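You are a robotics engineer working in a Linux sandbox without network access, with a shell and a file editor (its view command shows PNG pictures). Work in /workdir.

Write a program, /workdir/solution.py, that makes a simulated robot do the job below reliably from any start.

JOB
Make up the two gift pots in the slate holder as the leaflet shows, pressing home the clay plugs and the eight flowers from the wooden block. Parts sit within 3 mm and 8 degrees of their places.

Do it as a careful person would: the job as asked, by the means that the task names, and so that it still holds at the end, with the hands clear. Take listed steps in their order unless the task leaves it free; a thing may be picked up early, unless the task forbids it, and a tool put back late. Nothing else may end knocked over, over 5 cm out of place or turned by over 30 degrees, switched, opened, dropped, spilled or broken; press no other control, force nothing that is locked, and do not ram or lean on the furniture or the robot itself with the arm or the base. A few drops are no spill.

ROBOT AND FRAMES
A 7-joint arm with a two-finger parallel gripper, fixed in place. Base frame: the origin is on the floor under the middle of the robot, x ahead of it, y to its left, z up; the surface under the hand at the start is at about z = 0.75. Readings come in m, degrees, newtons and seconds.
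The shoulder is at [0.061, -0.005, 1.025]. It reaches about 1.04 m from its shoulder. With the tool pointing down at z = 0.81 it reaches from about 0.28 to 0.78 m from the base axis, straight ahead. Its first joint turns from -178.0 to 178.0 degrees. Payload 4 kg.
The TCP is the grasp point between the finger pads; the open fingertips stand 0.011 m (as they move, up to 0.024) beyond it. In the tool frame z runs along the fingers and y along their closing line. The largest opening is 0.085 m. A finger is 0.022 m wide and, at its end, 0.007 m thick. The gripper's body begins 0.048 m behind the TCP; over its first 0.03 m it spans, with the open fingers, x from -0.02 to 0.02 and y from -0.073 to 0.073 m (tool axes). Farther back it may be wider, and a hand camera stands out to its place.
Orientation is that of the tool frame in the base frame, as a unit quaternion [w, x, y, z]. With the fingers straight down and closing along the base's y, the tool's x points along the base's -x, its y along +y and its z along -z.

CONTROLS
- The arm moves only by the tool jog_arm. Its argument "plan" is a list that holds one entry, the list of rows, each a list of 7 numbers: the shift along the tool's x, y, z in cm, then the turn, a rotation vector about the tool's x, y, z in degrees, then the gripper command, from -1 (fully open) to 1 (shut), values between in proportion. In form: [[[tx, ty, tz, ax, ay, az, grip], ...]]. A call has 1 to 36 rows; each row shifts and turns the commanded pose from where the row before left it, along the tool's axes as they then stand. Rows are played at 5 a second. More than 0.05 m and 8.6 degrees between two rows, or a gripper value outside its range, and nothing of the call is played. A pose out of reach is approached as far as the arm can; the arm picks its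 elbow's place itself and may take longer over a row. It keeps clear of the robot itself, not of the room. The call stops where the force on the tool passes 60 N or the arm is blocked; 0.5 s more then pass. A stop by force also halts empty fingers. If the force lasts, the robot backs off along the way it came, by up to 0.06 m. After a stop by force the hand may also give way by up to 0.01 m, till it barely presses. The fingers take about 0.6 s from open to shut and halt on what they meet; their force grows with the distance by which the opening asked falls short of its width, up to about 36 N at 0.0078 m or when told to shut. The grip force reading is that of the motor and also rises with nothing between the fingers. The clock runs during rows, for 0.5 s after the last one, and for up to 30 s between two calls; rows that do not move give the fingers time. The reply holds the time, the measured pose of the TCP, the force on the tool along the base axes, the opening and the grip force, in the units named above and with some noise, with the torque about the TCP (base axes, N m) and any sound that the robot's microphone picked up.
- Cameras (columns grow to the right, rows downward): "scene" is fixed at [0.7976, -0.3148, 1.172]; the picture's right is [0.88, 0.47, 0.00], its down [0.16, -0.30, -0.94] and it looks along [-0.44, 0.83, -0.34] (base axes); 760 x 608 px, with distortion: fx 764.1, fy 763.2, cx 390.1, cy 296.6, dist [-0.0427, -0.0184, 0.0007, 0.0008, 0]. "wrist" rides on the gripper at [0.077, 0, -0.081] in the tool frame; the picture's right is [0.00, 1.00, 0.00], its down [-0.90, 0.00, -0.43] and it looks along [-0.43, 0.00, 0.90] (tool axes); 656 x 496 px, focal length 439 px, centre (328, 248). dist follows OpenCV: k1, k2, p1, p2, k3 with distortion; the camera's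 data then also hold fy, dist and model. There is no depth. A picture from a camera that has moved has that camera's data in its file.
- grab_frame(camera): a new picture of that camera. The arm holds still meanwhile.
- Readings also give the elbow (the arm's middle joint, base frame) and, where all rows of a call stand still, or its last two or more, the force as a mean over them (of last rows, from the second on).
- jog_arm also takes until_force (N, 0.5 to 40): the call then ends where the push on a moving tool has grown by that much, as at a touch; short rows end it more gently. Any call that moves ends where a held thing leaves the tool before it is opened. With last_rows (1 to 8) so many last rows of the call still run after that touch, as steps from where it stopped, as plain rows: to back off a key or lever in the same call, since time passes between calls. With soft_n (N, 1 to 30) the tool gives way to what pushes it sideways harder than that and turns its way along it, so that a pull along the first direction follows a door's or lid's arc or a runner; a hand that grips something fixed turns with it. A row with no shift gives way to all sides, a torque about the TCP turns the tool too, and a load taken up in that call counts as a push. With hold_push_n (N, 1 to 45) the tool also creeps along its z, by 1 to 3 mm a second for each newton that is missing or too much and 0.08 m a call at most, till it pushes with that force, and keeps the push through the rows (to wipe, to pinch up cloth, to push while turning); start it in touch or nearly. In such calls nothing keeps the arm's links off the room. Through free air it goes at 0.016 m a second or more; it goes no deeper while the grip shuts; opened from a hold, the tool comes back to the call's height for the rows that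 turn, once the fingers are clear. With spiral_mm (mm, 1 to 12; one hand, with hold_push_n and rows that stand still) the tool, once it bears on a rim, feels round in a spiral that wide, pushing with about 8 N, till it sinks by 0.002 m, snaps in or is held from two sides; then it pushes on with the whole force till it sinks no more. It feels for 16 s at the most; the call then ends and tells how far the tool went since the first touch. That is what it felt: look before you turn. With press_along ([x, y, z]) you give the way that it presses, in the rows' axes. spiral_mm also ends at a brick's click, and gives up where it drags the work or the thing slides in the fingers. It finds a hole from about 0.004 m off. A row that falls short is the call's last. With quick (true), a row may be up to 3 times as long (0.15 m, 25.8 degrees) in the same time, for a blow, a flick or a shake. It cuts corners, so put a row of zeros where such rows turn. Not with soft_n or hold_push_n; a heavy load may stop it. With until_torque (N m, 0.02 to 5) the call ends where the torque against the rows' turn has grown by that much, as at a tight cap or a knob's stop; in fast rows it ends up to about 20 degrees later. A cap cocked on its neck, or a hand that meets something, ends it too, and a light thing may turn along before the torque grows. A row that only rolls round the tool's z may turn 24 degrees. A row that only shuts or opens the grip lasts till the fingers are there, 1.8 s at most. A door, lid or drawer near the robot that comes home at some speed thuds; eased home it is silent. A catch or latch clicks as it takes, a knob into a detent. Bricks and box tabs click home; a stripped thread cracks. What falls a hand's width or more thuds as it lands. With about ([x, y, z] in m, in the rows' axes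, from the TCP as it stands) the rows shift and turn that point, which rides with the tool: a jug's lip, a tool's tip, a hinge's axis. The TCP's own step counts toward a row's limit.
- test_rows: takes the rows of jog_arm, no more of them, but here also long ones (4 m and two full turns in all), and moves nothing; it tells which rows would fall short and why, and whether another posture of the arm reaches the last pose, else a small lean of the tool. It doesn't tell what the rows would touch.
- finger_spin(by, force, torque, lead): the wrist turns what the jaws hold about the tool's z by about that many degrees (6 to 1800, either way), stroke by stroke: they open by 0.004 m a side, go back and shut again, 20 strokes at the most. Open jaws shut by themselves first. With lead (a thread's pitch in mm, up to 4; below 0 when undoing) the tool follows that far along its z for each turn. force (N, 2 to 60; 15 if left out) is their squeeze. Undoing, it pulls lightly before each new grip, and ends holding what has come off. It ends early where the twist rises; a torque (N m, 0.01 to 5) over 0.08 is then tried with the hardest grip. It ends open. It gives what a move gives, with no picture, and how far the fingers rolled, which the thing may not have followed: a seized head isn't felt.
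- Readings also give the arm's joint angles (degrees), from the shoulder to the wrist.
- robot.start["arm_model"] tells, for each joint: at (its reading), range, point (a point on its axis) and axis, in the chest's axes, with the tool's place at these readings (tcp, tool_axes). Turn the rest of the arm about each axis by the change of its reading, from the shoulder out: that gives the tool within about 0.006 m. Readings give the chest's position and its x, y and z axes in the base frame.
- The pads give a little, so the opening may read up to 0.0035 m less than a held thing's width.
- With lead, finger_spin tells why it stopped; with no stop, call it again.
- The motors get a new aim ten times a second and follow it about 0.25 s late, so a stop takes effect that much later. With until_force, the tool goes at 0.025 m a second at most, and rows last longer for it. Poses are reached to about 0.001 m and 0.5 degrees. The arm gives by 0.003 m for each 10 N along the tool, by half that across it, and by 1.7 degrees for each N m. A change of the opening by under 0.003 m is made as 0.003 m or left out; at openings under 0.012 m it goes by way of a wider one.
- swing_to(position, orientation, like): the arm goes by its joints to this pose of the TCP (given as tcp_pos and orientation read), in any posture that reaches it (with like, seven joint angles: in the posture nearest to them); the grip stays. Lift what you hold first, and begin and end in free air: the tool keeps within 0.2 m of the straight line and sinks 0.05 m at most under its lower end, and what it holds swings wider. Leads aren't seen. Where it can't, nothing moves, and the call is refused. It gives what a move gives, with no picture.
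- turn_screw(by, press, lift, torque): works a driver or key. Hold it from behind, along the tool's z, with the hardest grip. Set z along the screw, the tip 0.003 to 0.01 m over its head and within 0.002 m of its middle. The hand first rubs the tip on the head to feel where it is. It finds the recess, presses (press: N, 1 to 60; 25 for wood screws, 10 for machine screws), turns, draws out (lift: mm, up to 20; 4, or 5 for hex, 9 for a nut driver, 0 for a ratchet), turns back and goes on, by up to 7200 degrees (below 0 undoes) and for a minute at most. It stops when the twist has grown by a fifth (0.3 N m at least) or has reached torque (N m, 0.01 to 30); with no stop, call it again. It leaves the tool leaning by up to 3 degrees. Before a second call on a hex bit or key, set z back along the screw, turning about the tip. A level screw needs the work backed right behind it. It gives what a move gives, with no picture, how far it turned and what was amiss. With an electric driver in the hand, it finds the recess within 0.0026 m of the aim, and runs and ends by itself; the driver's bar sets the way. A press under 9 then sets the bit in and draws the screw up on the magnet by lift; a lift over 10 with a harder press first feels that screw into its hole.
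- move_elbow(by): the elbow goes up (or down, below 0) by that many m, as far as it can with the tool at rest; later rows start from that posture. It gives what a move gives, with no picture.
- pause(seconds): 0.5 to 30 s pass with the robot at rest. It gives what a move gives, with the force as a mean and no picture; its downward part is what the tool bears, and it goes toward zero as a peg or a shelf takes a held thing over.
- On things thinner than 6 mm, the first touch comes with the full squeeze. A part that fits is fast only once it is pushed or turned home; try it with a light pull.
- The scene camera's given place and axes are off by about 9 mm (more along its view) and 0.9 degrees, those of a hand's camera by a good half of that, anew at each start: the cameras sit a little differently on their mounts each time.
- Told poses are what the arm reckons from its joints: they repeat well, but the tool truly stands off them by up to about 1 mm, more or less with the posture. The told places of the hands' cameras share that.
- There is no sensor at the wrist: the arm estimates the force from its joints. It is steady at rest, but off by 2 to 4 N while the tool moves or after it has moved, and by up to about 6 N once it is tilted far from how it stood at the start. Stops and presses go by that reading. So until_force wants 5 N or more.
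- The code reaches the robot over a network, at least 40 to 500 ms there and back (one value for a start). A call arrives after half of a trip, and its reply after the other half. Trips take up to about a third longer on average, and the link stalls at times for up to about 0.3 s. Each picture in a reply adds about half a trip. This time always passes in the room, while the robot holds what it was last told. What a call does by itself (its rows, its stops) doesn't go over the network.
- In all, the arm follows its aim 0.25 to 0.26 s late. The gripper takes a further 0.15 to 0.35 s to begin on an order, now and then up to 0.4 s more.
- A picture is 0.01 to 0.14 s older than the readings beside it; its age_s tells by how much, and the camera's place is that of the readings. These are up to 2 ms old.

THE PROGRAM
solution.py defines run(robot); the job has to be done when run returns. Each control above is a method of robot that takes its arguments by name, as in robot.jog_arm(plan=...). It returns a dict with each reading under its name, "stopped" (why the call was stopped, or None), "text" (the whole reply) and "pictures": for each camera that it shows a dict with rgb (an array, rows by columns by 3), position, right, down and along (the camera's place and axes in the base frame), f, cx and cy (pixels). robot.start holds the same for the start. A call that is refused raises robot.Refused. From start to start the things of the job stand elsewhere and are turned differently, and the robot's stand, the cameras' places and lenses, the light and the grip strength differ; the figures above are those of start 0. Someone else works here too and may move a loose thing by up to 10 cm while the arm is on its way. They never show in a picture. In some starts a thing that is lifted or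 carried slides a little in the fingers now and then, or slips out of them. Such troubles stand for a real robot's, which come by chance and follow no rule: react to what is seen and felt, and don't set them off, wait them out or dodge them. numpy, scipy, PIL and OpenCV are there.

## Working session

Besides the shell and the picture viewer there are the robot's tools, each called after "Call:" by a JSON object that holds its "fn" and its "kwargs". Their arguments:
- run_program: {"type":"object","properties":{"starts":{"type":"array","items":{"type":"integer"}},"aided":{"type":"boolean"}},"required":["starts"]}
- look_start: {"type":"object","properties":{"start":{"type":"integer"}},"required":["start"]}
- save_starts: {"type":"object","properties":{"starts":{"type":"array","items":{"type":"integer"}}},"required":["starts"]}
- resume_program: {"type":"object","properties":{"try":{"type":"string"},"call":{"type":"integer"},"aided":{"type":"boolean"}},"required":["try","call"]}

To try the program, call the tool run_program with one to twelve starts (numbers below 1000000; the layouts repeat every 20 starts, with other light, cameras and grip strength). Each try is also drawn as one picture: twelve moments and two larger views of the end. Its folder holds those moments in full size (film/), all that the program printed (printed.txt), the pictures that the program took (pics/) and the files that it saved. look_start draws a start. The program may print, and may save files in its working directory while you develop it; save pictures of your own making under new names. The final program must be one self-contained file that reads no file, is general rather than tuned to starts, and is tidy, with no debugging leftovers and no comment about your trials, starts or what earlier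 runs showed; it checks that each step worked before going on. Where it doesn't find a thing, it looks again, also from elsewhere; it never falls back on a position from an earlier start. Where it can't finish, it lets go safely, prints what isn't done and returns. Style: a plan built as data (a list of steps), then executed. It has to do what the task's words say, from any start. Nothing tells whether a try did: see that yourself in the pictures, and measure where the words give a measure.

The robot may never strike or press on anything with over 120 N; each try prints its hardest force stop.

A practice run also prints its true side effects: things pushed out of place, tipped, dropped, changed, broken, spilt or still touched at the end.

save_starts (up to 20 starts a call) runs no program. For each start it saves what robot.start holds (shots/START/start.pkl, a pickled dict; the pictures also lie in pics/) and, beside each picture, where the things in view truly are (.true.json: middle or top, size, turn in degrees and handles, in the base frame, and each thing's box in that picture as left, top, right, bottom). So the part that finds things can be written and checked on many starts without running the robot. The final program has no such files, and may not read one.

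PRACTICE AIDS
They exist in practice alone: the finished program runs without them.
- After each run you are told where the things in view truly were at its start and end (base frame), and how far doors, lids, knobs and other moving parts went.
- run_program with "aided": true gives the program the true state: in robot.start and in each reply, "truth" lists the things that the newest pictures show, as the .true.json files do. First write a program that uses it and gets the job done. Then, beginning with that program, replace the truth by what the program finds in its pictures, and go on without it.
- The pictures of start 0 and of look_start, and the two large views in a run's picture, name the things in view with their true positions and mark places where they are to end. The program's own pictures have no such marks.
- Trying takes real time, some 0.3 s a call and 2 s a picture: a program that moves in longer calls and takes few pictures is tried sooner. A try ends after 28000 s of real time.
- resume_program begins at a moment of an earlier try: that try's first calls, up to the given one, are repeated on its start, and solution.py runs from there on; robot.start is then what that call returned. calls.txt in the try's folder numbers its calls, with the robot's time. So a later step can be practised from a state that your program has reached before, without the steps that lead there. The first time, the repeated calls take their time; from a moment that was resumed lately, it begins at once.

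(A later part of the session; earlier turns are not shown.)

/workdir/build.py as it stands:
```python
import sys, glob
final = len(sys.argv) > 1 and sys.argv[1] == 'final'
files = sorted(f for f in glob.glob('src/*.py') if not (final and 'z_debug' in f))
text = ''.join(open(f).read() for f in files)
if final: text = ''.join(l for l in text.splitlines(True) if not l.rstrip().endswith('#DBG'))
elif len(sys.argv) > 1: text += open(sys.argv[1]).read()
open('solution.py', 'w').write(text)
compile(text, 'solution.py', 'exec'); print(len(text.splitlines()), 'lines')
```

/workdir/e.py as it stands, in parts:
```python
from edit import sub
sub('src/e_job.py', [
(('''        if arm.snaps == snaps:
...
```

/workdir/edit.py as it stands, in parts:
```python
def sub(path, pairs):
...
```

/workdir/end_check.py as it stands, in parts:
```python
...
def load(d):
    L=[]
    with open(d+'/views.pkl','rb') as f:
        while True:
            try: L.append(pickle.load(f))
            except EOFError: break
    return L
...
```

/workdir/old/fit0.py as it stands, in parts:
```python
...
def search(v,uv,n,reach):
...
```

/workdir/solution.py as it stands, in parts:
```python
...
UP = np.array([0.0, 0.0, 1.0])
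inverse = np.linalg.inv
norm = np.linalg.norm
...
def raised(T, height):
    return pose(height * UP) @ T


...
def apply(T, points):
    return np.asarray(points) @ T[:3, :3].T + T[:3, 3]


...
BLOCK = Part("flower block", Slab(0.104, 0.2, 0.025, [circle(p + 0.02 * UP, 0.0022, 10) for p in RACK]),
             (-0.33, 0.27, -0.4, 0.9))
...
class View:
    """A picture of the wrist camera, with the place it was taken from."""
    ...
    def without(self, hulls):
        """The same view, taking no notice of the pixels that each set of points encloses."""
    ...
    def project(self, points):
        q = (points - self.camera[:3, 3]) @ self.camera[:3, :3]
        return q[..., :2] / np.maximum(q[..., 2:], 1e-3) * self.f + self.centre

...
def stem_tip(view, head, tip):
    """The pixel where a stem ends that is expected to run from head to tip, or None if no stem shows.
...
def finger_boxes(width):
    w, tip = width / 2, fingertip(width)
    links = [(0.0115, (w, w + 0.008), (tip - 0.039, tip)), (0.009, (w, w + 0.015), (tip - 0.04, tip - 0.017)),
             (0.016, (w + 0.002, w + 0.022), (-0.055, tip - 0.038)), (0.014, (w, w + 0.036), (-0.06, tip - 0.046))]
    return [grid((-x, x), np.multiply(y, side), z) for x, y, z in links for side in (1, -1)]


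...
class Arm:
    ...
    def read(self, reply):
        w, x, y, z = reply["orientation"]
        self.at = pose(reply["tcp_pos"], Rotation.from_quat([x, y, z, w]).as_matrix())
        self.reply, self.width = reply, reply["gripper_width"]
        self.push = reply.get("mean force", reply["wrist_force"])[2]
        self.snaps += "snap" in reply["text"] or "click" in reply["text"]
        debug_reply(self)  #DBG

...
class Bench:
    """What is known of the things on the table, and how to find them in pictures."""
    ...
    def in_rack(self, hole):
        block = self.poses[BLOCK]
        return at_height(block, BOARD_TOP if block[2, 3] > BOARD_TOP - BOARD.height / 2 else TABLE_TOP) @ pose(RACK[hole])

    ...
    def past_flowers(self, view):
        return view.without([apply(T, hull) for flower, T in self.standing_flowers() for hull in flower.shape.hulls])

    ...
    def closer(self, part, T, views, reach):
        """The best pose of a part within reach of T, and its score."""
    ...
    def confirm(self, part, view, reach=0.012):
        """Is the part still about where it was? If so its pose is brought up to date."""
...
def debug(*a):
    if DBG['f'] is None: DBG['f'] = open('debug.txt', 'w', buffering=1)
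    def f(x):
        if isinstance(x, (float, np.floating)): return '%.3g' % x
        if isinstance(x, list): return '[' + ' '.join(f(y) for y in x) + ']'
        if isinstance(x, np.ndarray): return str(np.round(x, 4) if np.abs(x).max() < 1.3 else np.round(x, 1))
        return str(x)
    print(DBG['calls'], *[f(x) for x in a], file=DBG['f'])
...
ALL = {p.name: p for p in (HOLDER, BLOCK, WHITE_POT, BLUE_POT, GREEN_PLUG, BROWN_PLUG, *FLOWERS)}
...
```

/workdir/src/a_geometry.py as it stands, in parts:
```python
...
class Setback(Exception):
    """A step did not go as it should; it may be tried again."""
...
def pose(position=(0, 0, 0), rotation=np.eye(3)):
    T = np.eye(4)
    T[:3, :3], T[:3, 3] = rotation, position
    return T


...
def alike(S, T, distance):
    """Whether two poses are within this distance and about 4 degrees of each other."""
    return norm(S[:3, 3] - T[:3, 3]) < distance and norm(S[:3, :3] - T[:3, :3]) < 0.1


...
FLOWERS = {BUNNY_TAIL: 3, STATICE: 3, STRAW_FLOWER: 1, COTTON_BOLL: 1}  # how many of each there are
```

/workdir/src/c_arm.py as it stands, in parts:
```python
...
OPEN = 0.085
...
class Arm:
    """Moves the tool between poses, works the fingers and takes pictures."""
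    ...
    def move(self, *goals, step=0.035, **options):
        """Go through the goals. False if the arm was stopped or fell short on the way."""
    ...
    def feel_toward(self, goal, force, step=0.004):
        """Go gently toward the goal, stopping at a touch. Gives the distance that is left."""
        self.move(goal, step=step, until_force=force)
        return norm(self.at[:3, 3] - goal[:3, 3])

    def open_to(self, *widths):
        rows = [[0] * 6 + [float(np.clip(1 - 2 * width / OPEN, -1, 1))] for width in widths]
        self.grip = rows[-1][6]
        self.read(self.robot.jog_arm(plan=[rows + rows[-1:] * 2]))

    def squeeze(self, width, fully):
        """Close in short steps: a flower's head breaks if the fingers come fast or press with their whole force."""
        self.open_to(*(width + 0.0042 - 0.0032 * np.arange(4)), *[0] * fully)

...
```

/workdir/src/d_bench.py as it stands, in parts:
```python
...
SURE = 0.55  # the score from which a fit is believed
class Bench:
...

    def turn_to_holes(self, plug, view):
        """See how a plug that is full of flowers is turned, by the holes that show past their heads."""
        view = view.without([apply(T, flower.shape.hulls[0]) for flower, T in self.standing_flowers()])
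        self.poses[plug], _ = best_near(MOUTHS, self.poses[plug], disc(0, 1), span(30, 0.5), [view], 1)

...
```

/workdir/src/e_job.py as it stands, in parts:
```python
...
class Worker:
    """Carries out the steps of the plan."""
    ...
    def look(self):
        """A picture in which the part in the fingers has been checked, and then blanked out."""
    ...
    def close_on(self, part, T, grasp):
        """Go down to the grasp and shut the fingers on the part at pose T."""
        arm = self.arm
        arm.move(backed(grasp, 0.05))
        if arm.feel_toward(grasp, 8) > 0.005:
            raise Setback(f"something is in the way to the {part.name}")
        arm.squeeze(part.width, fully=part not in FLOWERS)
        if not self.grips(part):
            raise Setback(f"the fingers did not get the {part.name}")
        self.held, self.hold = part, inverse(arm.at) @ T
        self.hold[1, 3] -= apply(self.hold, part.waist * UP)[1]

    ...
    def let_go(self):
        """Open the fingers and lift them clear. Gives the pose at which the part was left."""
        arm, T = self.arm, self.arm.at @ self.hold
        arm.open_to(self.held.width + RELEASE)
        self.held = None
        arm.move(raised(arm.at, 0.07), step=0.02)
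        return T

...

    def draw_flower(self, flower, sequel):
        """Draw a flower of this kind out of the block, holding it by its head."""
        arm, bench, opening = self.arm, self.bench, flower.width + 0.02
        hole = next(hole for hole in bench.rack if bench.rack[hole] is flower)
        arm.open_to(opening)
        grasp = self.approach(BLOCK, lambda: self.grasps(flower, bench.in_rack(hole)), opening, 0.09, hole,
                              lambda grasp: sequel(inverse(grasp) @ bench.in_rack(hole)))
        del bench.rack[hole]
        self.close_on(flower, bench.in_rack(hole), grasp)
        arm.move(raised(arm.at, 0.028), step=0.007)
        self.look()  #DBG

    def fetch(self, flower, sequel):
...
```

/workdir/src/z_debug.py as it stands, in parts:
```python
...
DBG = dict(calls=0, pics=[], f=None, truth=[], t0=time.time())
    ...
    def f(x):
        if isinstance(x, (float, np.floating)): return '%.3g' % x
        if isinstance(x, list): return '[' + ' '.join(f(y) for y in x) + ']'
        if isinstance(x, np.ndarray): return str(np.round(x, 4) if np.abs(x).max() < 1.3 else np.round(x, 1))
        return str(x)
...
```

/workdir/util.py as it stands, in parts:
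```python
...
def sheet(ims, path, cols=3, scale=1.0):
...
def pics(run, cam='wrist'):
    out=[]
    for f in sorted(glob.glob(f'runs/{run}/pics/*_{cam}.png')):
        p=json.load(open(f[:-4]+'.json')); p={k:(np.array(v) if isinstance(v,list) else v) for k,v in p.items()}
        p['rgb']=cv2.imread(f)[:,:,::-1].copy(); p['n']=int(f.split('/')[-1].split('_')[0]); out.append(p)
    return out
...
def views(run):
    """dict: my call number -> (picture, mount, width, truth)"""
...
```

Call:
{"fn": "resume_program", "kwargs": {"try": "040_start129", "call": 212, "aided": true}}

```text
start 129: the program ran to its end; ended at 391 s after 7 calls; force stops 0; side effects: gift statice is still touched; picture: runs/041_start129/film.png
truly, at the start (base frame, m): slate pot holder middle [0.255, 0.55, 0.774], turned -45.0 degrees; white gift pot middle [0.026, 0.618, 0.786], turned -4.0 degrees; blue gift pot middle [0.187, 0.738, 0.786], turned 38.0 degrees; green clay plug middle [0.109, 0.498, 0.788], turned -42.0 degrees; wired bunny tail middle [0.329, 0.313, 0.801], turned -45.0 degrees; wired bunny tail middle [0.407, 0.306, 0.801], turned -45.0 degrees; wired bunny tail middle [0.4, 0.383, 0.801], turned -45.0 degrees; wired cotton boll middle [0.477, 0.375, 0.815], turned -45.0 degrees; brown clay plug middle [0.214, 0.445, 0.788], turned 65.0 degrees; wired statice sprig middle [0.371, 0.27, 0.798], turned -45.0 degrees; wired statice sprig middle [0.364, 0.348, 0.798], turned -45.0 degrees; wired statice sprig middle [0.442, 0.341, 0.798], turned -45.0 degrees; wired straw flower middle [0.433, 0.419, 0.814], turned -45.0 degrees; flower block middle [0.403, 0.345, 0.771], turned -45.0 degrees
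truly, at the end (base frame, m): slate pot holder middle [0.255, 0.55, 0.774], turned -45.0 degrees; white gift pot middle [0.217, 0.586, 0.796], turned -16.0 degrees; blue gift pot middle [0.29, 0.513, 0.796], turned 19.0 degrees; green clay plug middle [0.217, 0.586, 0.802], turned -46.0 degrees; wired bunny tail middle [0.231, 0.582, 0.854], turned -106.0 degrees; wired bunny tail middle [0.206, 0.576, 0.855], turned -14.0 degrees; wired bunny tail middle [0.214, 0.601, 0.854], turned -17.0 degrees; wired cotton boll middle [0.477, 0.375, 0.815], turned -45.0 degrees; brown clay plug middle [0.29, 0.513, 0.802], turned 71.0 degrees; wired statice sprig middle [0.37, 0.271, 0.846], turned -45.0 degrees; wired statice sprig middle [0.364, 0.348, 0.798], turned -45.0 degrees; wired statice sprig middle [0.278, 0.504, 0.852], turned -4.0 degrees; wired straw flower middle [0.433, 0.419, 0.814], turned -45.0 degrees; flower block middle [0.403, 0.345, 0.771], turned -45.0 degrees; grey project board middle [0.226, 0.522, 0.754], turned -45.0 degrees; gift pot pair leaflet middle [0.47, 0.682, 0.883], turned -45.0 degrees
start [370.4 271.5 839.9] tilt 0.2 F [2.7, 0.0, 3.7] T [-0.08, 0.45, 0.01] w 0.0155 18.4
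     wired statice sprig [0.371, 0.271, 0.798] -45.0 2 [ 0.2  0.7 41.9]
     wired statice sprig [0.364, 0.348, 0.798] -45.0 1 [ 49.4 -58.9  41.7]
     flower block [0.403, 0.345, 0.771] -45.0 0 [ 75.1 -29.3  68.7]
lifted [370.7 272.1 867.8] tilt 0.2 F [0.9, -1.3, 1.0] T [0.2, 0.05, -0.24] w 0.0155 18.5
     wired statice sprig [0.371, 0.271, 0.826] -45.0 2 [-0.5  0.9 41.8]
     wired statice sprig [0.364, 0.348, 0.798] -45.0 1 [ 48.9 -58.7  69.6]
     flower block [0.403, 0.345, 0.771] -45.0 0 [ 74.5 -29.1  96.6]
t: 387.4
tcp_pos: [0.3707, 0.2721, 0.8678]
orientation: [0.001, 0.925, 0.381, -0.001]
wrist_force: [0.9, -1.5, 0.8]
mean force: [0.85, -1.41, 0.88]
wrist_torque: [0.22, 0.06, -0.24]
gripper_width: 0.0155
gripper_force: 18.7
joint angles: [27.9, 28.6, -18.5, 107.4, 12.4, 46.0, -8.1]
elbow: [0.239, 0.0889, 1.3949]
chest position: [0.0, -0.0, 1.0248]
chest axes: [[1.0, 0.0, 0.0], [0.0, 1.0, 0.0], [0.0, 0.0, 1.0]]
lifted more [370.4 272.3 888. ] tilt 0.1 F [2.1, 0.0, 1.8] T [-0.07, 0.31, -0.17] w 0.0155 18.6
     wired statice sprig [0.37, 0.272, 0.846] -45.0 2 [-0.5 -0.1 42. ]
     wired statice sprig [0.364, 0.348, 0.798] -45.0 1 [ 49.  -58.3  89.9]
     flower block [0.403, 0.345, 0.771] -45.0 0 [ 74.5 -28.7 116.9]
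t: 390.8
tcp_pos: [0.3704, 0.2722, 0.888]
orientation: [0.001, 0.925, 0.381, -0.001]
wrist_force: [2.1, -0.1, 1.8]
mean force: [2.07, -0.12, 1.77]
wrist_torque: [-0.06, 0.32, -0.18]
gripper_width: 0.0155
gripper_force: 18.6
joint angles: [27.4, 26.6, -19.1, 105.9, 11.4, 49.4, -7.2]
elbow: [0.229, 0.0809, 1.4019]
chest position: [0.0, -0.0, 1.0248]
chest axes: [[1.0, 0.0, 0.0], [0.0, 1.0, 0.0], [0.0, 0.0, 1.0]]
```

```bash
cd /workdir && cat >> util.py <<'EOF'
def call_of(run):
    """picture number -> call number"""
    calls=[l.split() for l in open(f'runs/{run}/calls.txt') if 'grab_frame' in l]
    ns=sorted(int(f.split('/')[-1].split('_')[0]) for f in glob.glob(f'runs/{run}/pics/*_wrist.png'))[1:]
    return {n:(int(c[0]),float(c[1])) for n,c in zip(ns,calls)}
EOF
python3 -c "
from util import *
m=call_of('040_start129'); print({k:v for k,v in m.items() if 240<k<292})"
```

```text
{242: (206, 370.1), 246: (209, 375.9), 252: (215, 389.1), 254: (217, 391.6), 256: (219, 393.5), 266: (228, 406.9), 269: (231, 413.4), 276: (237, 427.0), 278: (239, 429.8), 280: (241, 433.2), 282: (243, 436.7), 284: (245, 440.3), 287: (247, 444.7), 289: (249, 449.6), 291: (251, 453.5)}
```

Call:
{"fn": "resume_program", "kwargs": {"try": "040_start129", "call": 234, "aided": true}}

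```text
start 129: the program ran to its end; ended at 428 s after 7 calls; force stops 0; side effects: gift statice is still touched; picture: runs/042_start129/film.png
truly, at the start (base frame, m): slate pot holder middle [0.255, 0.55, 0.774], turned -45.0 degrees; white gift pot middle [0.026, 0.618, 0.786], turned -4.0 degrees; blue gift pot middle [0.187, 0.738, 0.786], turned 38.0 degrees; green clay plug middle [0.109, 0.498, 0.788], turned -42.0 degrees; wired bunny tail middle [0.329, 0.313, 0.801], turned -45.0 degrees; wired bunny tail middle [0.407, 0.306, 0.801], turned -45.0 degrees; wired bunny tail middle [0.4, 0.383, 0.801], turned -45.0 degrees; wired cotton boll middle [0.477, 0.375, 0.815], turned -45.0 degrees; brown clay plug middle [0.214, 0.445, 0.788], turned 65.0 degrees; wired statice sprig middle [0.371, 0.27, 0.798], turned -45.0 degrees; wired statice sprig middle [0.364, 0.348, 0.798], turned -45.0 degrees; wired statice sprig middle [0.442, 0.341, 0.798], turned -45.0 degrees; wired straw flower middle [0.433, 0.419, 0.814], turned -45.0 degrees; flower block middle [0.403, 0.345, 0.771], turned -45.0 degrees
truly, at the end (base frame, m): slate pot holder middle [0.255, 0.55, 0.774], turned -45.0 degrees; white gift pot middle [0.217, 0.586, 0.796], turned -16.0 degrees; blue gift pot middle [0.29, 0.514, 0.796], turned 20.0 degrees; green clay plug middle [0.217, 0.586, 0.802], turned -46.0 degrees; wired bunny tail middle [0.231, 0.582, 0.854], turned -106.0 degrees; wired bunny tail middle [0.206, 0.576, 0.855], turned -14.0 degrees; wired bunny tail middle [0.214, 0.601, 0.854], turned -17.0 degrees; wired cotton boll middle [0.471, 0.371, 0.822], turned -50.0 degrees; brown clay plug middle [0.29, 0.514, 0.802], turned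 72.0 degrees; wired statice sprig middle [0.287, 0.528, 0.851], turned -15.0 degrees; wired statice sprig middle [0.356, 0.35, 0.845], turned -53.0 degrees; wired statice sprig middle [0.279, 0.504, 0.852], turned -5.0 degrees; wired straw flower middle [0.434, 0.416, 0.837], turned -50.0 degrees; flower block middle [0.385, 0.346, 0.804], turned -50.0 degrees; grey project board middle [0.226, 0.522, 0.754], turned -45.0 degrees; gift pot pair leaflet middle [0.47, 0.682, 0.883], turned -45.0 degrees
start [362.4 348.8 840.5] tilt 0.1 F [0.7, 0.6, 1.3] T [-0.23, 0.15, -0.15] w 0.0153 15.6
     wired statice sprig [0.363, 0.349, 0.798] -47.0 2 [ 0.4  0.5 42.5]
     flower block [0.403, 0.345, 0.771] -45.0 0 [17.1 37.1 69.5]
lifted [362.  348.9 868.6] tilt 0.1 F [0.8, 0.9, -2.4] T [-0.06, 0.13, -0.32] w 0.0148 15.4
     wired statice sprig [0.358, 0.351, 0.825] -52.0 9 [-0.2 -4.4 43.6]
     flower block [0.392, 0.347, 0.789] -49.0 12 [13.4 27.  79.6]
t: 425.1
tcp_pos: [0.3621, 0.3489, 0.8686]
orientation: [-0.001, 0.867, 0.498, 0.0]
wrist_force: [0.8, 0.9, -2.2]
mean force: [0.73, 0.89, -2.25]
wrist_torque: [-0.05, 0.14, -0.32]
gripper_width: 0.0148
gripper_force: 15.4
joint angles: [33.5, 34.3, -23.3, 98.0, 16.5, 51.1, -3.9]
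elbow: [0.259, 0.1249, 1.3739]
chest position: [0.0, -0.0, 1.0248]
chest axes: [[1.0, 0.0, 0.0], [0.0, 1.0, 0.0], [0.0, 0.0, 1.0]]
lifted more [362.  348.8 888.4] tilt 0.2 F [-0.3, 0.5, -3.1] T [0.04, -0.05, -0.23] w 0.0144 15.5
     wired statice sprig [0.356, 0.35, 0.845] -53.0 14 [-2.  -5.7 43.4]
     flower block [0.385, 0.346, 0.804] -50.0 19 [ 9.2 21.5 84.3]
t: 428.5
tcp_pos: [0.362, 0.3488, 0.8884]
orientation: [-0.002, 0.867, 0.498, 0.0]
wrist_force: [-0.4, 0.5, -3.0]
mean force: [-0.43, 0.53, -3.0]
wrist_torque: [0.04, -0.08, -0.23]
gripper_width: 0.0144
gripper_force: 15.5
joint angles: [33.0, 32.6, -24.0, 96.5, 15.5, 54.1, -3.1]
elbow: [0.252, 0.1169, 1.3811]
chest position: [0.0, -0.0, 1.0248]
chest axes: [[1.0, 0.0, 0.0], [0.0, 1.0, 0.0], [0.0, 0.0, 1.0]]
```

```bash
cd /workdir && cp solution.py /tmp/exp_sol.py && python3 build.py && cat > t_rack.py <<'EOF'
import sys,glob,re,numpy as np
import solution as S
from util import *
from solution import *
S.debug=lambda *a:None; S.debug_fit=lambda *a:None
rows=[]
for d in sorted(sum([glob.glob(f'runs/{a}_*') for a in sys.argv[1:]],[])):
    run=d[5:]; V=views(run); L=open(d+'/debug.txt').read().split('\n'); out=[]
    for i,l in enumerate(L):
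        if ' hold ' in l and 'truth in hand' in l and any(k in l for k in ('bunny','stat','straw','cotton')):
            # first hold after a block fit
            back=[m for m in L[max(0,i-9):i] if 'fit flower block' in m]
            if not back: continue
            n0=int(back[-1].split()[0]); n1=int(l.split()[0])
            if n1-n0!=5: continue
            jog=[m for m in L[i-9:i] if m.startswith(f'{n1-2} ') and 'jog' in m][0]
            tcp=np.array([float(x) for x in re.search(r'\[(.*?)\]',jog).group(1).split()])/1000
            p,mount,w,tr=V[n1]; v=View(p,mount)
            fl=min((t for t in V[n0][3] if t['name'].startswith('wired')),key=lambda t:norm((t['centre']-tcp)[:2]))
            e=(tcp-fl['centre'])*1000; ey=e@v.tool[:3,1]
            after=min((t for t in tr if t['name'].startswith('wired')),key=lambda t:norm((t['centre']-tcp)[:2]))
            out.append('%+.1f(%d)'%(ey,after['tilt'])); rows.append((run,n0,n1,ey))
    print(run,' '.join(out))
e=np.array([r[3] for r in rows]); print(len(e),e.mean(),e.std(),np.sort(abs(e))[-10:])
import pickle; pickle.dump(rows,open('v/rack.pkl','wb'))
EOF
python3 t_rack.py 030 031 032 033 039
```

```text
1519 lines
030_start100 -0.2(1) +0.9(2) +0.6(1) -0.3(0) -0.2(1) +0.7(1) -0.1(1) +0.5(1)
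030_start101 
030_start102 +1.1(1) -0.2(1) +0.6(1) -0.1(1) -0.4(1) -0.7(1) -0.3(1) +0.9(2)
030_start103 +0.1(1) -0.9(2) +0.8(1) -0.6(1) -0.7(1) -0.7(1) -0.7(2) -0.0(1)
030_start104 -0.3(1) -0.6(1) -0.3(1) -0.1(1) +0.9(2) -1.2(1) -1.8(2) +0.8(1)
030_start105 -0.3(1) -1.8(1) -0.6(1) -0.3(1) -0.8(1) +0.6(0) +0.4(2) +0.2(0)
030_start106 -1.3(1) -0.6(1) -0.6(1) -0.6(1) -0.3(1) -1.5(2) -1.7(1) -1.1(1)
030_start108 -0.3(1) +0.8(1) -1.0(1) -1.6(2) +0.9(2) -0.7(1) -2.0(1) -1.1(2)
030_start109 +0.1(1) +0.7(2) +0.5(2) +0.2(1) -0.4(1) +0.1(2) -0.7(0) +1.0(1)
030_start110 -0.9(1) -0.5(0) -0.5(0) -0.4(1) -1.2(1) -0.9(1) +0.1(0) +0.6(2)Traceback (most recent call last):
  File "/workdir/t_rack.py", line 8, in <module>
    run=d[5:]; V=views(run); L=open(d+'/debug.txt').read().split('\n'); out=[]
                 ~~~~~^^^^^
  File "/workdir/util.py", line 34, in views
    with open(f'runs/{run}/views.pkl','rb') as f:
         ~~~~^^^^^^^^^^^^^^^^^^^^^^^^^^^^^^
FileNotFoundError: [Errno 2] No such file or directory: 'runs/031_start109/views.pkl'
```

```bash
cd /workdir && python3 t_rack.py 039; python3 t_rack.py 030 039 | tail -1
```

```text
039_start107 +0.1(1) +0.3(1) +0.5(1) -0.1(1) -0.1(2) +0.7(1) -0.1(1) +0.0(1)
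039_start111 +1.1(1) -0.2(1) +1.1(2) +0.5(1) +1.2(0) +0.6(1) +0.3(1) +0.1(1)
039_start112 +0.6(1) -0.0(1) +0.2(2) -0.8(1) -0.5(1) +0.9(1) -1.1(1) +1.5(1)
039_start113 -1.3(1) -1.2(1) -0.6(1) -0.3(1) -2.0(2) -0.9(1) -1.0(2) -0.4(2)
039_start114 -0.1(1) -0.9(1) -1.2(1) -1.1(1) -1.4(1) +0.5(1) -0.2(0) -0.5(2)
039_start115 -0.7(1) -1.4(1) -1.2(1) -1.1(1) -0.8(1) +0.2(0) -2.3(2) -1.6(2)
039_start116 -0.4(1) -1.3(1) -1.1(1) -1.0(1) -0.4(1) -1.1(1) -0.5(1) -0.9(1)
039_start117 +0.3(1) -0.5(1) -0.2(1) -0.9(0) +0.5(2) +0.2(1) -0.1(1) +0.3(1)
039_start118 +0.2(7) -0.8(1) -1.9(1) -0.4(1) +0.3(2) -1.4(1) -0.2(2) +0.1(2)
039_start119 +0.1(1) -0.7(1) -1.6(1) +0.0(1) -0.6(2) -1.2(0) -1.1(1) -0.4(2)
80 -0.3902053749999945 0.7871295129693433 [1.2757 1.3667 1.419  1.4315 1.4903 1.6256 1.6401 1.8919 1.97   2.2781]
152 -0.3373473026315765 0.7761587007135713 [1.5958 1.6256 1.6401 1.7409 1.7866 1.8112 1.8919 1.97   2.0453 2.2781]
```

```bash
cd /workdir && cat > t_rack2.py <<'EOF'
import sys,glob,re,numpy as np,pickle
import solution as S
from util import *
from solution import *
S.debug=lambda *a:None; S.debug_fit=lambda *a:None
rows=pickle.load(open('v/rack.pkl','rb')); out=[]
def vec(s): return np.array([float(x) for x in re.search(r'\[(.*?)\]',s).group(1).split()])
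cache={}
for run,n0,n1,ey in rows:
    if run not in cache:
        states=[eval(l) for l in open(f'runs/{run}/states.txt')]
        cache={run:(views(run),open(f'runs/{run}/debug.txt').read().split('\n'),states)}
    V,L,states=cache[run]
    st=[s for s in states if s['call']<=n0][-1]
    b=Bench(); b.board=np.array(st['board']); b.grey=np.array(st['grey'])
    b.poses={ALL[p]:np.array(T) for p,T in st['poses'].items()}; b.rack={h:ALL[f] for h,f in st['rack'].items()}
    p,mount,w,tr=V[n0]; v0=View(p,mount); v0=v0.without([apply(v0.tool,box) for box in finger_boxes(w)])
    ok=b.confirm(BLOCK,v0); T0=b.poses[BLOCK].copy()
    jog=[m for m in L if m.startswith(f'{n1-2} ') and 'jog' in m][0]; tcp=vec(jog)/1000
    jog2=[m for m in L if m.startswith(f'{n1-3} ') and 'jog' in m][0]; tcp2=vec(jog2)/1000
    hole=min(b.rack,key=lambda h:norm((b.in_rack(h)[:3,3]-tcp)[:2])); fl=b.rack[hole]; H0=b.in_rack(hole)
    p,mount,w,tr=V[n1]; v=View(p,mount); v=v.without([apply(v.tool,box) for box in finger_boxes(w)])
    hold=inverse(v.tool)@raised(H0,0.028)
    vv=b.past_flowers(v.without([apply(v.tool@hold,h) for h in fl.shape.hulls]))
    T1,sc=b.closer(BLOCK,T0,[vv],0); b.poses[BLOCK]=T1; H1=b.in_rack(hole)
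    y=v.tool[:3,1]
    hold[1,3]=0
    tip,head=apply(v.tool@hold,[0*UP,fl.waist*UP]); px=stem_tip(v,head,tip)
    d=np.nan if px is None else (px-v.project(tip))[0]*norm(tip-v.camera[:3,3])/v.f*1000
    after=min((t for t in tr if t['name'].startswith('wired')),key=lambda t:norm((t['centre']-tcp)[:2]))
    r=((tcp2-H0[:3,3])@y*1000,(tcp-H0[:3,3])@y*1000,(tcp-H1[:3,3])@y*1000,d,ey,after['tilt'],sc,norm(T1[:3,3]-T0[:3,3])*1000,(T1[2,3]-T0[2,3])*1000)
    out.append(r); print(run,n0,fl.name[:3],np.round(r,2).tolist(),flush=True)
np.save('v/rack2.npy',out); out=np.array(out); out=out[~np.isnan(out).any(axis=1)]
print(out.mean(0).round(2),out.std(0).round(2)); print(np.corrcoef(out[:,:5].T).round(2))
EOF
timeout 550 python3 t_rack2.py > v/rack2.txt; head -40 v/rack2.txt; tail -7 v/rack2.txt
```

```text
030_start100 124 bun [-0.42, -0.47, -0.79, -0.32, -0.17, 1.0, 0.93, 0.39, -0.04]
030_start100 148 bun [1.72, 1.17, 1.2, -1.85, 0.88, 2.0, 0.91, 0.4, 0.08]
030_start100 171 bun [0.28, 0.16, 0.49, -1.5, 0.58, 1.0, 0.83, 0.55, 0.29]
030_start100 194 sta [-0.14, -0.31, -0.3, -0.52, -0.3, 0.0, 0.91, 0.41, 0.4]
030_start100 218 sta [-0.09, -0.29, -0.23, 0.42, -0.16, 1.0, 0.89, 0.57, -0.26]
030_start100 242 sta [0.03, 0.31, 0.26, -0.74, 0.65, 1.0, 0.9, 0.25, 0.1]
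030_start100 266 cot [-0.72, -0.01, 0.16, -0.36, -0.08, 1.0, 0.9, 0.4, 0.25]
030_start100 290 str [0.19, 0.2, 0.33, -0.76, 0.54, 1.0, 0.91, 0.43, 0.14]
030_start102 111 bun [1.33, 1.28, 1.42, -0.79, 1.12, 1.0, 0.88, 0.16, -0.03]
030_start102 135 bun [-0.12, -0.07, 0.03, 0.25, -0.24, 1.0, 0.91, 0.19, 0.15]
030_start102 159 bun [0.53, 0.67, 0.82, -0.48, 0.62, 1.0, 0.89, 0.38, 0.35]
030_start102 184 sta [0.18, -0.3, -0.16, 0.86, -0.07, 1.0, 0.92, 0.47, 0.42]
030_start102 208 sta [-0.8, -0.85, -0.98, 1.03, -0.41, 1.0, 0.9, 0.58, 0.06]
030_start102 231 sta [-0.39, -0.46, -0.4, 1.01, -0.75, 1.0, 0.86, 0.37, 0.31]
030_start102 254 cot [0.66, 0.61, 0.52, 0.44, -0.26, 1.0, 0.92, 0.53, 0.34]
030_start102 277 str [0.5, 0.4, 0.24, -0.04, 0.86, 2.0, 0.92, 0.45, 0.41]
030_start103 110 bun [0.77, 0.77, 0.81, 0.59, 0.14, 1.0, 0.87, 0.03, 0.01]
030_start103 131 bun [0.48, 0.48, 0.41, 0.88, -0.86, 2.0, 0.86, 0.29, 0.23]
030_start103 153 bun [0.04, -0.01, -0.14, 0.96, 0.8, 1.0, 0.87, 0.44, 0.39]
030_start103 176 sta [0.55, 0.48, 0.63, 0.58, -0.58, 1.0, 0.89, 0.3, 0.24]
030_start103 199 sta [-0.71, -0.63, -0.58, 1.83, -0.65, 1.0, 0.86, 0.25, 0.11]
030_start103 221 sta [0.12, -0.02, 0.04, 0.64, -0.69, 1.0, 0.81, 0.41, 0.38]
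030_start103 244 cot [-0.5, -0.64, -0.73, 1.41, -0.74, 2.0, 0.89, 0.25, 0.2]
030_start103 267 str [-0.12, -0.05, -0.05, 1.47, -0.03, 1.0, 0.89, 0.36, 0.24]
030_start104 108 bun [-0.64, -0.68, -0.64, 0.01, -0.33, 1.0, 0.88, 0.14, -0.07]
030_start104 131 bun [0.02, -0.07, -0.0, -0.38, -0.62, 1.0, 0.86, 0.16, 0.06]
030_start104 153 bun [-0.13, 0.07, 0.12, 0.39, -0.3, 1.0, 0.82, 0.25, 0.06]
030_start104 176 sta [-0.01, -0.01, 0.03, -1.04, -0.09, 1.0, 0.85, 0.32, 0.22]
030_start104 198 sta [0.58, 0.68, 0.79, -1.29, 0.91, 2.0, 0.87, 0.51, -0.05]
030_start104 220 sta [-0.67, -0.47, -0.25, 0.61, -1.22, 1.0, 0.86, 0.35, -0.03]
030_start104 243 cot [-0.98, -0.98, -1.0, 0.36, -1.79, 2.0, 0.86, 0.23, -0.21]
030_start104 266 str [1.58, 1.36, 1.45, -2.18, 0.81, 1.0, 0.86, 0.32, 0.23]
030_start105 133 bun [0.1, 0.03, -0.13, 0.71, -0.34, 1.0, 0.81, 0.24, -0.02]
030_start105 155 bun [-0.84, -0.73, -0.75, 1.52, -1.81, 1.0, 0.87, 0.39, 0.32]
030_start105 177 bun [0.04, 0.04, 0.03, 0.7, -0.65, 1.0, 0.89, 0.21, 0.18]
030_start105 199 sta [0.5, 0.04, -0.23, 0.69, -0.27, 1.0, 0.86, 0.42, 0.33]
030_start105 221 sta [-0.13, -0.08, -0.03, 1.57, -0.85, 1.0, 0.82, 0.76, -0.35]
030_start105 243 sta [0.05, 0.38, 0.56, 0.71, 0.56, 0.0, 0.84, 0.39, 0.23]
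030_start105 265 cot [0.32, 0.51, 1.22, 0.71, 0.43, 2.0, 0.85, 0.74, 0.55]
030_start105 287 str [-0.3, -0.55, -0.51, 1.58, 0.22, 0.0, 0.86, 0.22, 0.15]
039_start119 279 str [-0.15, 0.3, 0.35, 0.89, -0.41, 2.0, 0.91, 0.58, 0.57]
[-0.08 -0.07 -0.06  0.34 -0.34  1.16  0.88  0.39  0.19] [0.52 0.51 0.55 1.05 0.78 0.7  0.03 0.19 0.23]
[[ 1.    0.94  0.87 -0.59  0.55]
 [ 0.94  1.    0.92 -0.6   0.55]
 [ 0.87  0.92  1.   -0.55  0.53]
 [-0.59 -0.6  -0.55  1.   -0.58]
 [ 0.55  0.55  0.53 -0.58  1.  ]]
```

```bash
cd /workdir && python3 -c "
import numpy as np
o=np.load('v/rack2.npy'); print('min score',o[:,6].min(),'max shift',o[:,7].max(), 'arm err', np.sort(abs(o[:,0]))[-8:])" && cat > exp.py <<'EOF'

def run(robot):
    arm = Arm(robot); arm.grip = 1 - 2 * 0.0352 / OPEN
    print(np.round(arm.at[:3, 3] * 1000, 1))
    base = arm.at.copy(); rng = np.random.default_rng(0)
    goal = base @ pose([0, 0.0018, 0])
    for k in range(8):
        errs = []
        for i in range(4):
            arm.move(goal)
            errs.append(np.round((inverse(goal) @ arm.at)[:3, 3] * 1000, 1).tolist())
        print(errs)
        arm.move(raised(goal, 0.05)); 
        goal = base @ pose(rng.uniform(-0.002, 0.002, 3) * [1, 1, 0]); arm.move(raised(goal, 0.05)); e0 = (inverse(raised(goal, 0.05)) @ arm.at)[:3, 3] * 1000
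        arm.feel_toward(goal, 8)
        print('above', np.round(e0, 1), 'felt', np.round((inverse(goal) @ arm.at)[:3, 3] * 1000, 1))
EOF
python3 build.py exp.py
```

```text
min score 0.7671779531249678 max shift 1.1188583927126545 arm err [0.9781247  1.03940838 1.08824324 1.26255879 1.32888958 1.35288605
 1.58384929 1.72394714]
1535 lines
```

Call:
{"fn": "resume_program", "kwargs": {"try": "040_start129", "call": 233, "aided": true}}

```text
start 129: the program ran to its end; ended at 504 s after 56 calls; force stops 0; side effects: none; picture: runs/043_start129/film.png
truly, at the start (base frame, m): slate pot holder middle [0.255, 0.55, 0.774], turned -45.0 degrees; white gift pot middle [0.026, 0.618, 0.786], turned -4.0 degrees; blue gift pot middle [0.187, 0.738, 0.786], turned 38.0 degrees; green clay plug middle [0.109, 0.498, 0.788], turned -42.0 degrees; wired bunny tail middle [0.329, 0.313, 0.801], turned -45.0 degrees; wired bunny tail middle [0.407, 0.306, 0.801], turned -45.0 degrees; wired bunny tail middle [0.4, 0.383, 0.801], turned -45.0 degrees; wired cotton boll middle [0.477, 0.375, 0.815], turned -45.0 degrees; brown clay plug middle [0.214, 0.445, 0.788], turned 65.0 degrees; wired statice sprig middle [0.371, 0.27, 0.798], turned -45.0 degrees; wired statice sprig middle [0.364, 0.348, 0.798], turned -45.0 degrees; wired statice sprig middle [0.442, 0.341, 0.798], turned -45.0 degrees; wired straw flower middle [0.433, 0.419, 0.814], turned -45.0 degrees; flower block middle [0.403, 0.345, 0.771], turned -45.0 degrees
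truly, at the end (base frame, m): slate pot holder middle [0.255, 0.55, 0.774], turned -45.0 degrees; white gift pot middle [0.217, 0.586, 0.796], turned -16.0 degrees; blue gift pot middle [0.29, 0.514, 0.796], turned 20.0 degrees; green clay plug middle [0.217, 0.586, 0.802], turned -46.0 degrees; wired bunny tail middle [0.231, 0.582, 0.854], turned -106.0 degrees; wired bunny tail middle [0.206, 0.576, 0.855], turned -14.0 degrees; wired bunny tail middle [0.214, 0.601, 0.854], turned -17.0 degrees; wired cotton boll middle [0.477, 0.375, 0.815], turned -45.0 degrees; brown clay plug middle [0.29, 0.514, 0.802], turned 72.0 degrees; wired statice sprig middle [0.287, 0.528, 0.851], turned -15.0 degrees; wired statice sprig middle [0.364, 0.348, 0.798], turned -45.0 degrees; wired statice sprig middle [0.279, 0.504, 0.852], turned -5.0 degrees; wired straw flower middle [0.433, 0.419, 0.814], turned -45.0 degrees; flower block middle [0.403, 0.345, 0.771], turned -45.0 degrees; grey project board middle [0.226, 0.522, 0.754], turned -45.0 degrees; gift pot pair leaflet middle [0.47, 0.682, 0.883], turned -45.0 degrees
[362.1 349.2 840.5]
[[0.1, 0.1, -0.0], [0.1, 0.1, -0.1], [0.1, 0.1, -0.0], [0.1, 0.1, -0.1]]
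above [ 0.3  0.2 -0.2] felt [0.1 0.1 0.4]
[[0.1, 0.2, 0.5], [0.3, -0.0, -0.5], [-0.9, -0.4, 0.3], [0.9, -0.4, 0.1]]
above [-0.   0.9  0.4] felt [ 0.3 -0.5 -0.7]
[[0.1, -0.4, 0.3], [0.1, 0.3, -0.6], [0.2, -0.3, 0.6], [0.2, -0.3, 0.5]]
above [-0.5 -0.2  0.5] felt [ 0.2 -0.1 -0.5]
[[-0.0, -0.2, -0.4], [-0.3, 0.4, 0.5], [0.5, -0.1, -0.4], [-0.4, -0.5, -0.3]]
above [-0.5 -0.   0.5] felt [-0.  -0.1  0.3]
[[0.1, -0.1, -0.0], [0.1, 0.5, -0.1], [0.1, -0.6, -0.2], [0.2, 0.4, -0.2]]
above [ 0.  -0.2  0.6] felt [-0.6 -0.7 -0.3]
[[0.6, 0.6, -0.7], [-0.2, -0.5, 0.6], [-0.1, 0.9, 0.2], [0.3, -0.4, -0.8]]
above [-0.2 -0.2  0.2] felt [-0.3 -0.1 -0.6]
[[-0.0, -0.1, 0.4], [0.0, 0.1, -0.4], [0.0, 0.1, 0.6], [0.0, 0.1, -0.7]]
above [-0.   0.3  0.2] felt [-0.2  0.2 -0.3]
[[-0.2, 0.2, -0.4], [0.0, -0.0, 0.7], [-0.0, 0.3, -0.6], [-0.1, -1.0, 0.5]]
above [ 0.1 -0.5 -0.2] felt [ 0.5 -0.6  1.2]
```

```bash
cd /workdir && python3 -c "
from util import *
for run in ('040_start120','040_start124','040_start129'):
    m=call_of(run); print(run,[(p['n'],m.get(p['n'],(0,0))[0],np.round(p['position'],2).tolist()) for p in pics(run) if p['n']<125 and p['n']>15])
"
```

```text
040_start120 [(16, 12, [0.67, 0.17, 1.04]), (19, 14, [0.61, 0.31, 1.04]), (21, 16, [0.64, 0.24, 1.16]), (24, 18, [0.53, 0.21, 1.16]), (28, 21, [0.07, 0.68, 0.95]), (35, 27, [0.18, 0.59, 0.98]), (45, 34, [0.18, 0.63, 0.94]), (53, 40, [0.14, 0.49, 0.99]), (62, 47, [0.23, 0.57, 0.96]), (69, 53, [0.57, 0.48, 0.99]), (76, 59, [0.57, 0.48, 0.97]), (81, 63, [0.28, 0.71, 0.98]), (91, 71, [0.28, 0.71, 0.98]), (93, 73, [0.25, 0.66, 1.16]), (96, 75, [0.21, 0.63, 0.98]), (103, 81, [0.65, 0.47, 1.0]), (109, 87, [0.65, 0.47, 0.99]), (113, 90, [0.33, 0.52, 0.97]), (120, 96, [0.53, 0.51, 1.0])]
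040_start124 [(16, 11, [0.45, 0.27, 1.04]), (19, 13, [0.34, 0.38, 1.04]), (23, 16, [0.53, 0.21, 1.16]), (26, 18, [0.21, 0.47, 1.16]), (30, 21, [0.16, 0.62, 0.96]), (38, 27, [0.49, 0.41, 0.99]), (46, 33, [0.49, 0.41, 0.97]), (50, 36, [0.26, 0.41, 0.96]), (58, 42, [0.42, 0.33, 0.98]), (65, 48, [0.42, 0.33, 0.97]), (69, 51, [0.26, 0.68, 0.98]), (79, 59, [0.26, 0.68, 0.98]), (82, 61, [0.24, 0.6, 1.16]), (84, 63, [0.2, 0.73, 0.98]), (92, 69, [0.44, 0.44, 1.0]), (99, 75, [0.44, 0.44, 0.99]), (102, 78, [0.48, 0.42, 1.0]), (119, 92, [0.04, 0.53, 0.98])]
040_start129 [(17, 12, [0.46, 0.29, 1.04]), (20, 14, [0.35, 0.4, 1.04]), (24, 17, [0.4, 0.35, 1.16]), (26, 19, [0.09, 0.39, 1.16]), (30, 22, [0.02, 0.7, 0.96]), (38, 28, [0.02, 0.7, 0.96]), (41, 30, [0.02, 0.62, 1.16]), (43, 32, [-0.04, 0.72, 0.96]), (51, 38, [0.24, 0.66, 0.98]), (58, 44, [0.24, 0.66, 0.97]), (62, 47, [0.2, 0.79, 0.98]), (70, 53, [0.32, 0.56, 1.0]), (77, 59, [0.32, 0.56, 0.99]), (81, 62, [0.13, 0.57, 0.98]), (88, 68, [0.24, 0.66, 1.01]), (95, 74, [0.24, 0.66, 1.0]), (99, 77, [0.24, 0.66, 1.0]), (116, 92, [0.23, 0.52, 0.98]), (123, 98, [0.3, 0.59, 1.0])]
```

```bash
cd /workdir && python3 -c "
from util import *
ims=[]
for run,ns in (('040_start120',(81,91,93)),('040_start124',(69,79,82)),('040_start129',(30,38,41))):
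    for p in pics(run):
        if p['n'] in ns:
            im=p['rgb'].copy(); cv2.putText(im,run+' '+str(p['n']),(5,20),0,0.6,(255,0,0),2); ims.append(im)
sheet(ims,'v/a.png',3,0.7)
"; sed -n 21,29p runs/040_start129/calls.txt
```

```text
21 61.7 s jog_arm
22 61.8 s grab_frame
23 63.1 s jog_arm
24 66.2 s jog_arm
25 68.6 s jog_arm
26 69.8 s jog_arm
27 72.2 s jog_arm
28 72.3 s grab_frame
29 75.6 s jog_arm
```

View /workdir/v/a.png

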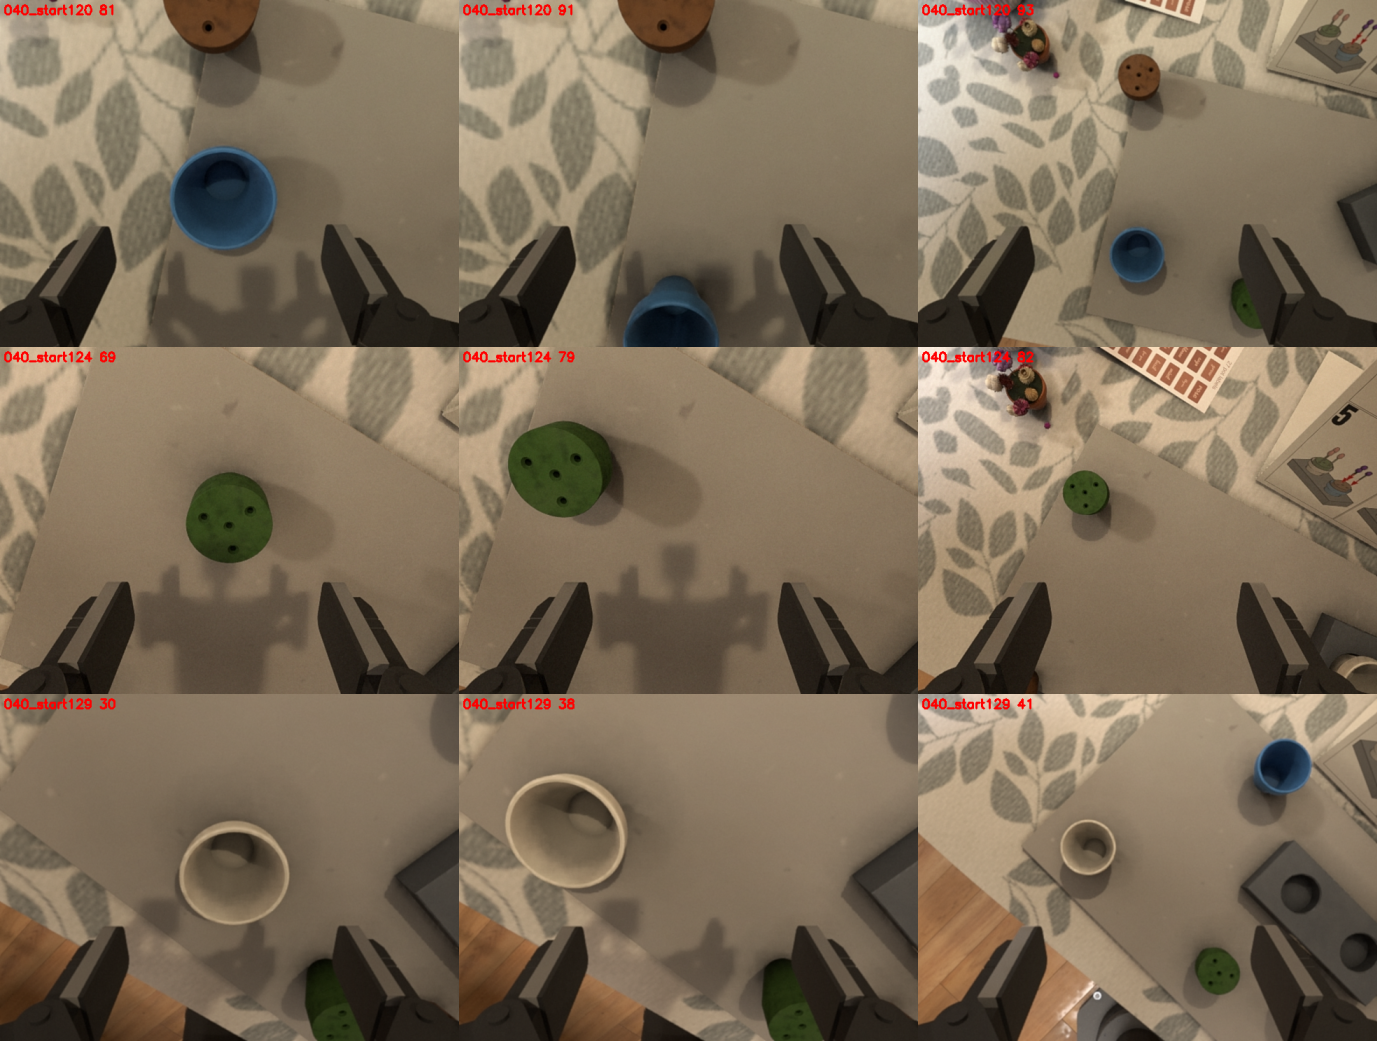

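```bash
cd /workdir && cp -r src old/src8 && python3 - <<'EOF'
from edit import sub
sub('src/c_arm.py', [
("""    def open_to(self, *widths):
""", """    def centre_on(self, goal):
        \"\"\"The arm comes to rest a little off its aim: correct that along the line on which the fingers close.\"\"\"
        for _ in range(4):
            off = apply(inverse(self.at), goal[:3, 3])[1]
            debug("centre", off * 1000)  #DBG
            if abs(off) < 0.0006:
                break
            self.move(self.at @ pose([0, off, 0]))

    def open_to(self, *widths):
""")])
sub('src/d_bench.py', [
("""    def turn_to_holes(self, plug, view):
""", """    def is_unmoved(self, part, view):
        T, score = self.closer(part, self.poses[part], [self.past_flowers(view)], 0)
        debug("unmoved", part.name, score, (T - self.poses[part])[:3, 3] * 1000)  #DBG
        return score > SURE and alike(T, self.poses[part], 0.003)

    def turn_to_holes(self, plug, view):
""")])
sub('src/e_job.py', [
("""        arm.squeeze(part.width, fully=part not in FLOWERS)
""", """        arm.centre_on(grasp)
        arm.squeeze(part.width, fully=part not in FLOWERS)
"""),
("""    def draw_flower(self, flower, sequel):
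""", """    def draw_out_of(self, base):
        \"\"\"Lift the held flower out of its hole. If the stem binds and takes the base along, put both back.\"\"\"
        arm, flower, grasp = self.arm, self.held, self.arm.at
        arm.move(raised(grasp, 0.012), step=0.006)
        if not self.bench.is_unmoved(base, self.look()):
            arm.move(grasp, step=0.004)
            self.let_go()
            raise Setback(f"the {flower.name} sticks in the {base.name}")
        arm.move(raised(grasp, 0.028), step=0.008)

    def draw_flower(self, flower, sequel):
"""),
("""        arm.move(raised(arm.at, 0.028), step=0.007)
        self.look()  #DBG
""", """        self.draw_out_of(BLOCK)
        self.look()  #DBG
"""),
("""            arm.move(raised(arm.at, 0.028), step=0.007)
            raise Setback(f"the {flower.name} stood askew""", """            self.draw_out_of(place[0])
            raise Setback(f"the {flower.name} stood askew"""),
])
EOF
cat mkexp.py hook_bias.py hook_drop.py
```

```text
"""mkexp.py run call nsteps [hookfile]: exp.py that resumes the program from a step's beginning"""
import sys,os
run,call,n=sys.argv[1],int(sys.argv[2]),int(sys.argv[3])
S=[l for l in open(f'runs/{run}/states.txt') if eval(l)['call']==call][-1]
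hook=open(sys.argv[4]).read() if len(sys.argv)>4 else ''
open('exp.py','w').write(hook+f'''
def run(robot):
    worker, steps = resumed(robot, {S.strip()})
    steps = steps[:{n}]
    while steps and carry_out(worker, *steps[0]):
        steps.pop(0)
    carry_out(worker, "clear the hand", Worker.finish, ())
    print("Not done:", [s[0] for s in steps])
''')
os.system('python3 build.py exp.py')

_press = Worker.press; _ins = Worker.insert; CUR = {}; DONE = set()
def _insert(self, plug, hole):
    if (plug, hole) not in DONE: CUR['out'] = unit(self.bench.poses[plug][:3, :3] @ (HOLES[hole] * [1, 1, 0]))
    DONE.add((plug, hole))
    try: return _ins(self, plug, hole)
    finally: CUR.clear()
def _press_b(self, home, snaps, limit):
    if CUR: home = pose(BIAS * CUR['out']) @ home
    return _press(self, home, snaps, limit)
Worker.insert = _insert; Worker.press = _press_b

_sight = Worker.sight_stem; _dropped = set(); _rng = np.random.default_rng(SEED)
def _sight_drop(self, near):
    key = len(self.bench.planted)
    if key not in _dropped:
        _dropped.add(key)
        s = _rng.uniform(0.3, 1.0)
        p = (1 - s) * self.arm.at[:3, 3] + s * near[:3, 3] + _rng.normal(0, 0.03, 3)
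        self.travel(pose([*p[:2], 1.0], self.arm.at[:3, :3]))
        debug('PRACTICE DROP at', p)
        self.arm.open_to(0.04); self.arm.open_to(0.006)
        self.check_grip()
    return _sight(self, near)
Worker.sight_stem = _sight_drop
```

```bash
cd /workdir && cat > exp.py <<'EOF'

_centre = Arm.centre_on; _draw = Worker.draw_flower; CUR = {}; DONE = set()
def _draw_b(self, flower, sequel):
    key = len(self.bench.planted)
    if key not in DONE: CUR['b'] = (0.0022, -0.0026, 0.003, -0.002)[key % 4]
    DONE.add(key)
    try: return _draw(self, flower, sequel)
    finally: CUR.clear()
def _centre_b(self, goal):
    if CUR: debug('BIAS', CUR['b'])
    return _centre(self, goal @ pose([0, CUR.get('b', 0), 0]))
Arm.centre_on = _centre_b; Worker.draw_flower = _draw_b
EOF
python3 build.py exp.py
```

```text
1556 lines
```

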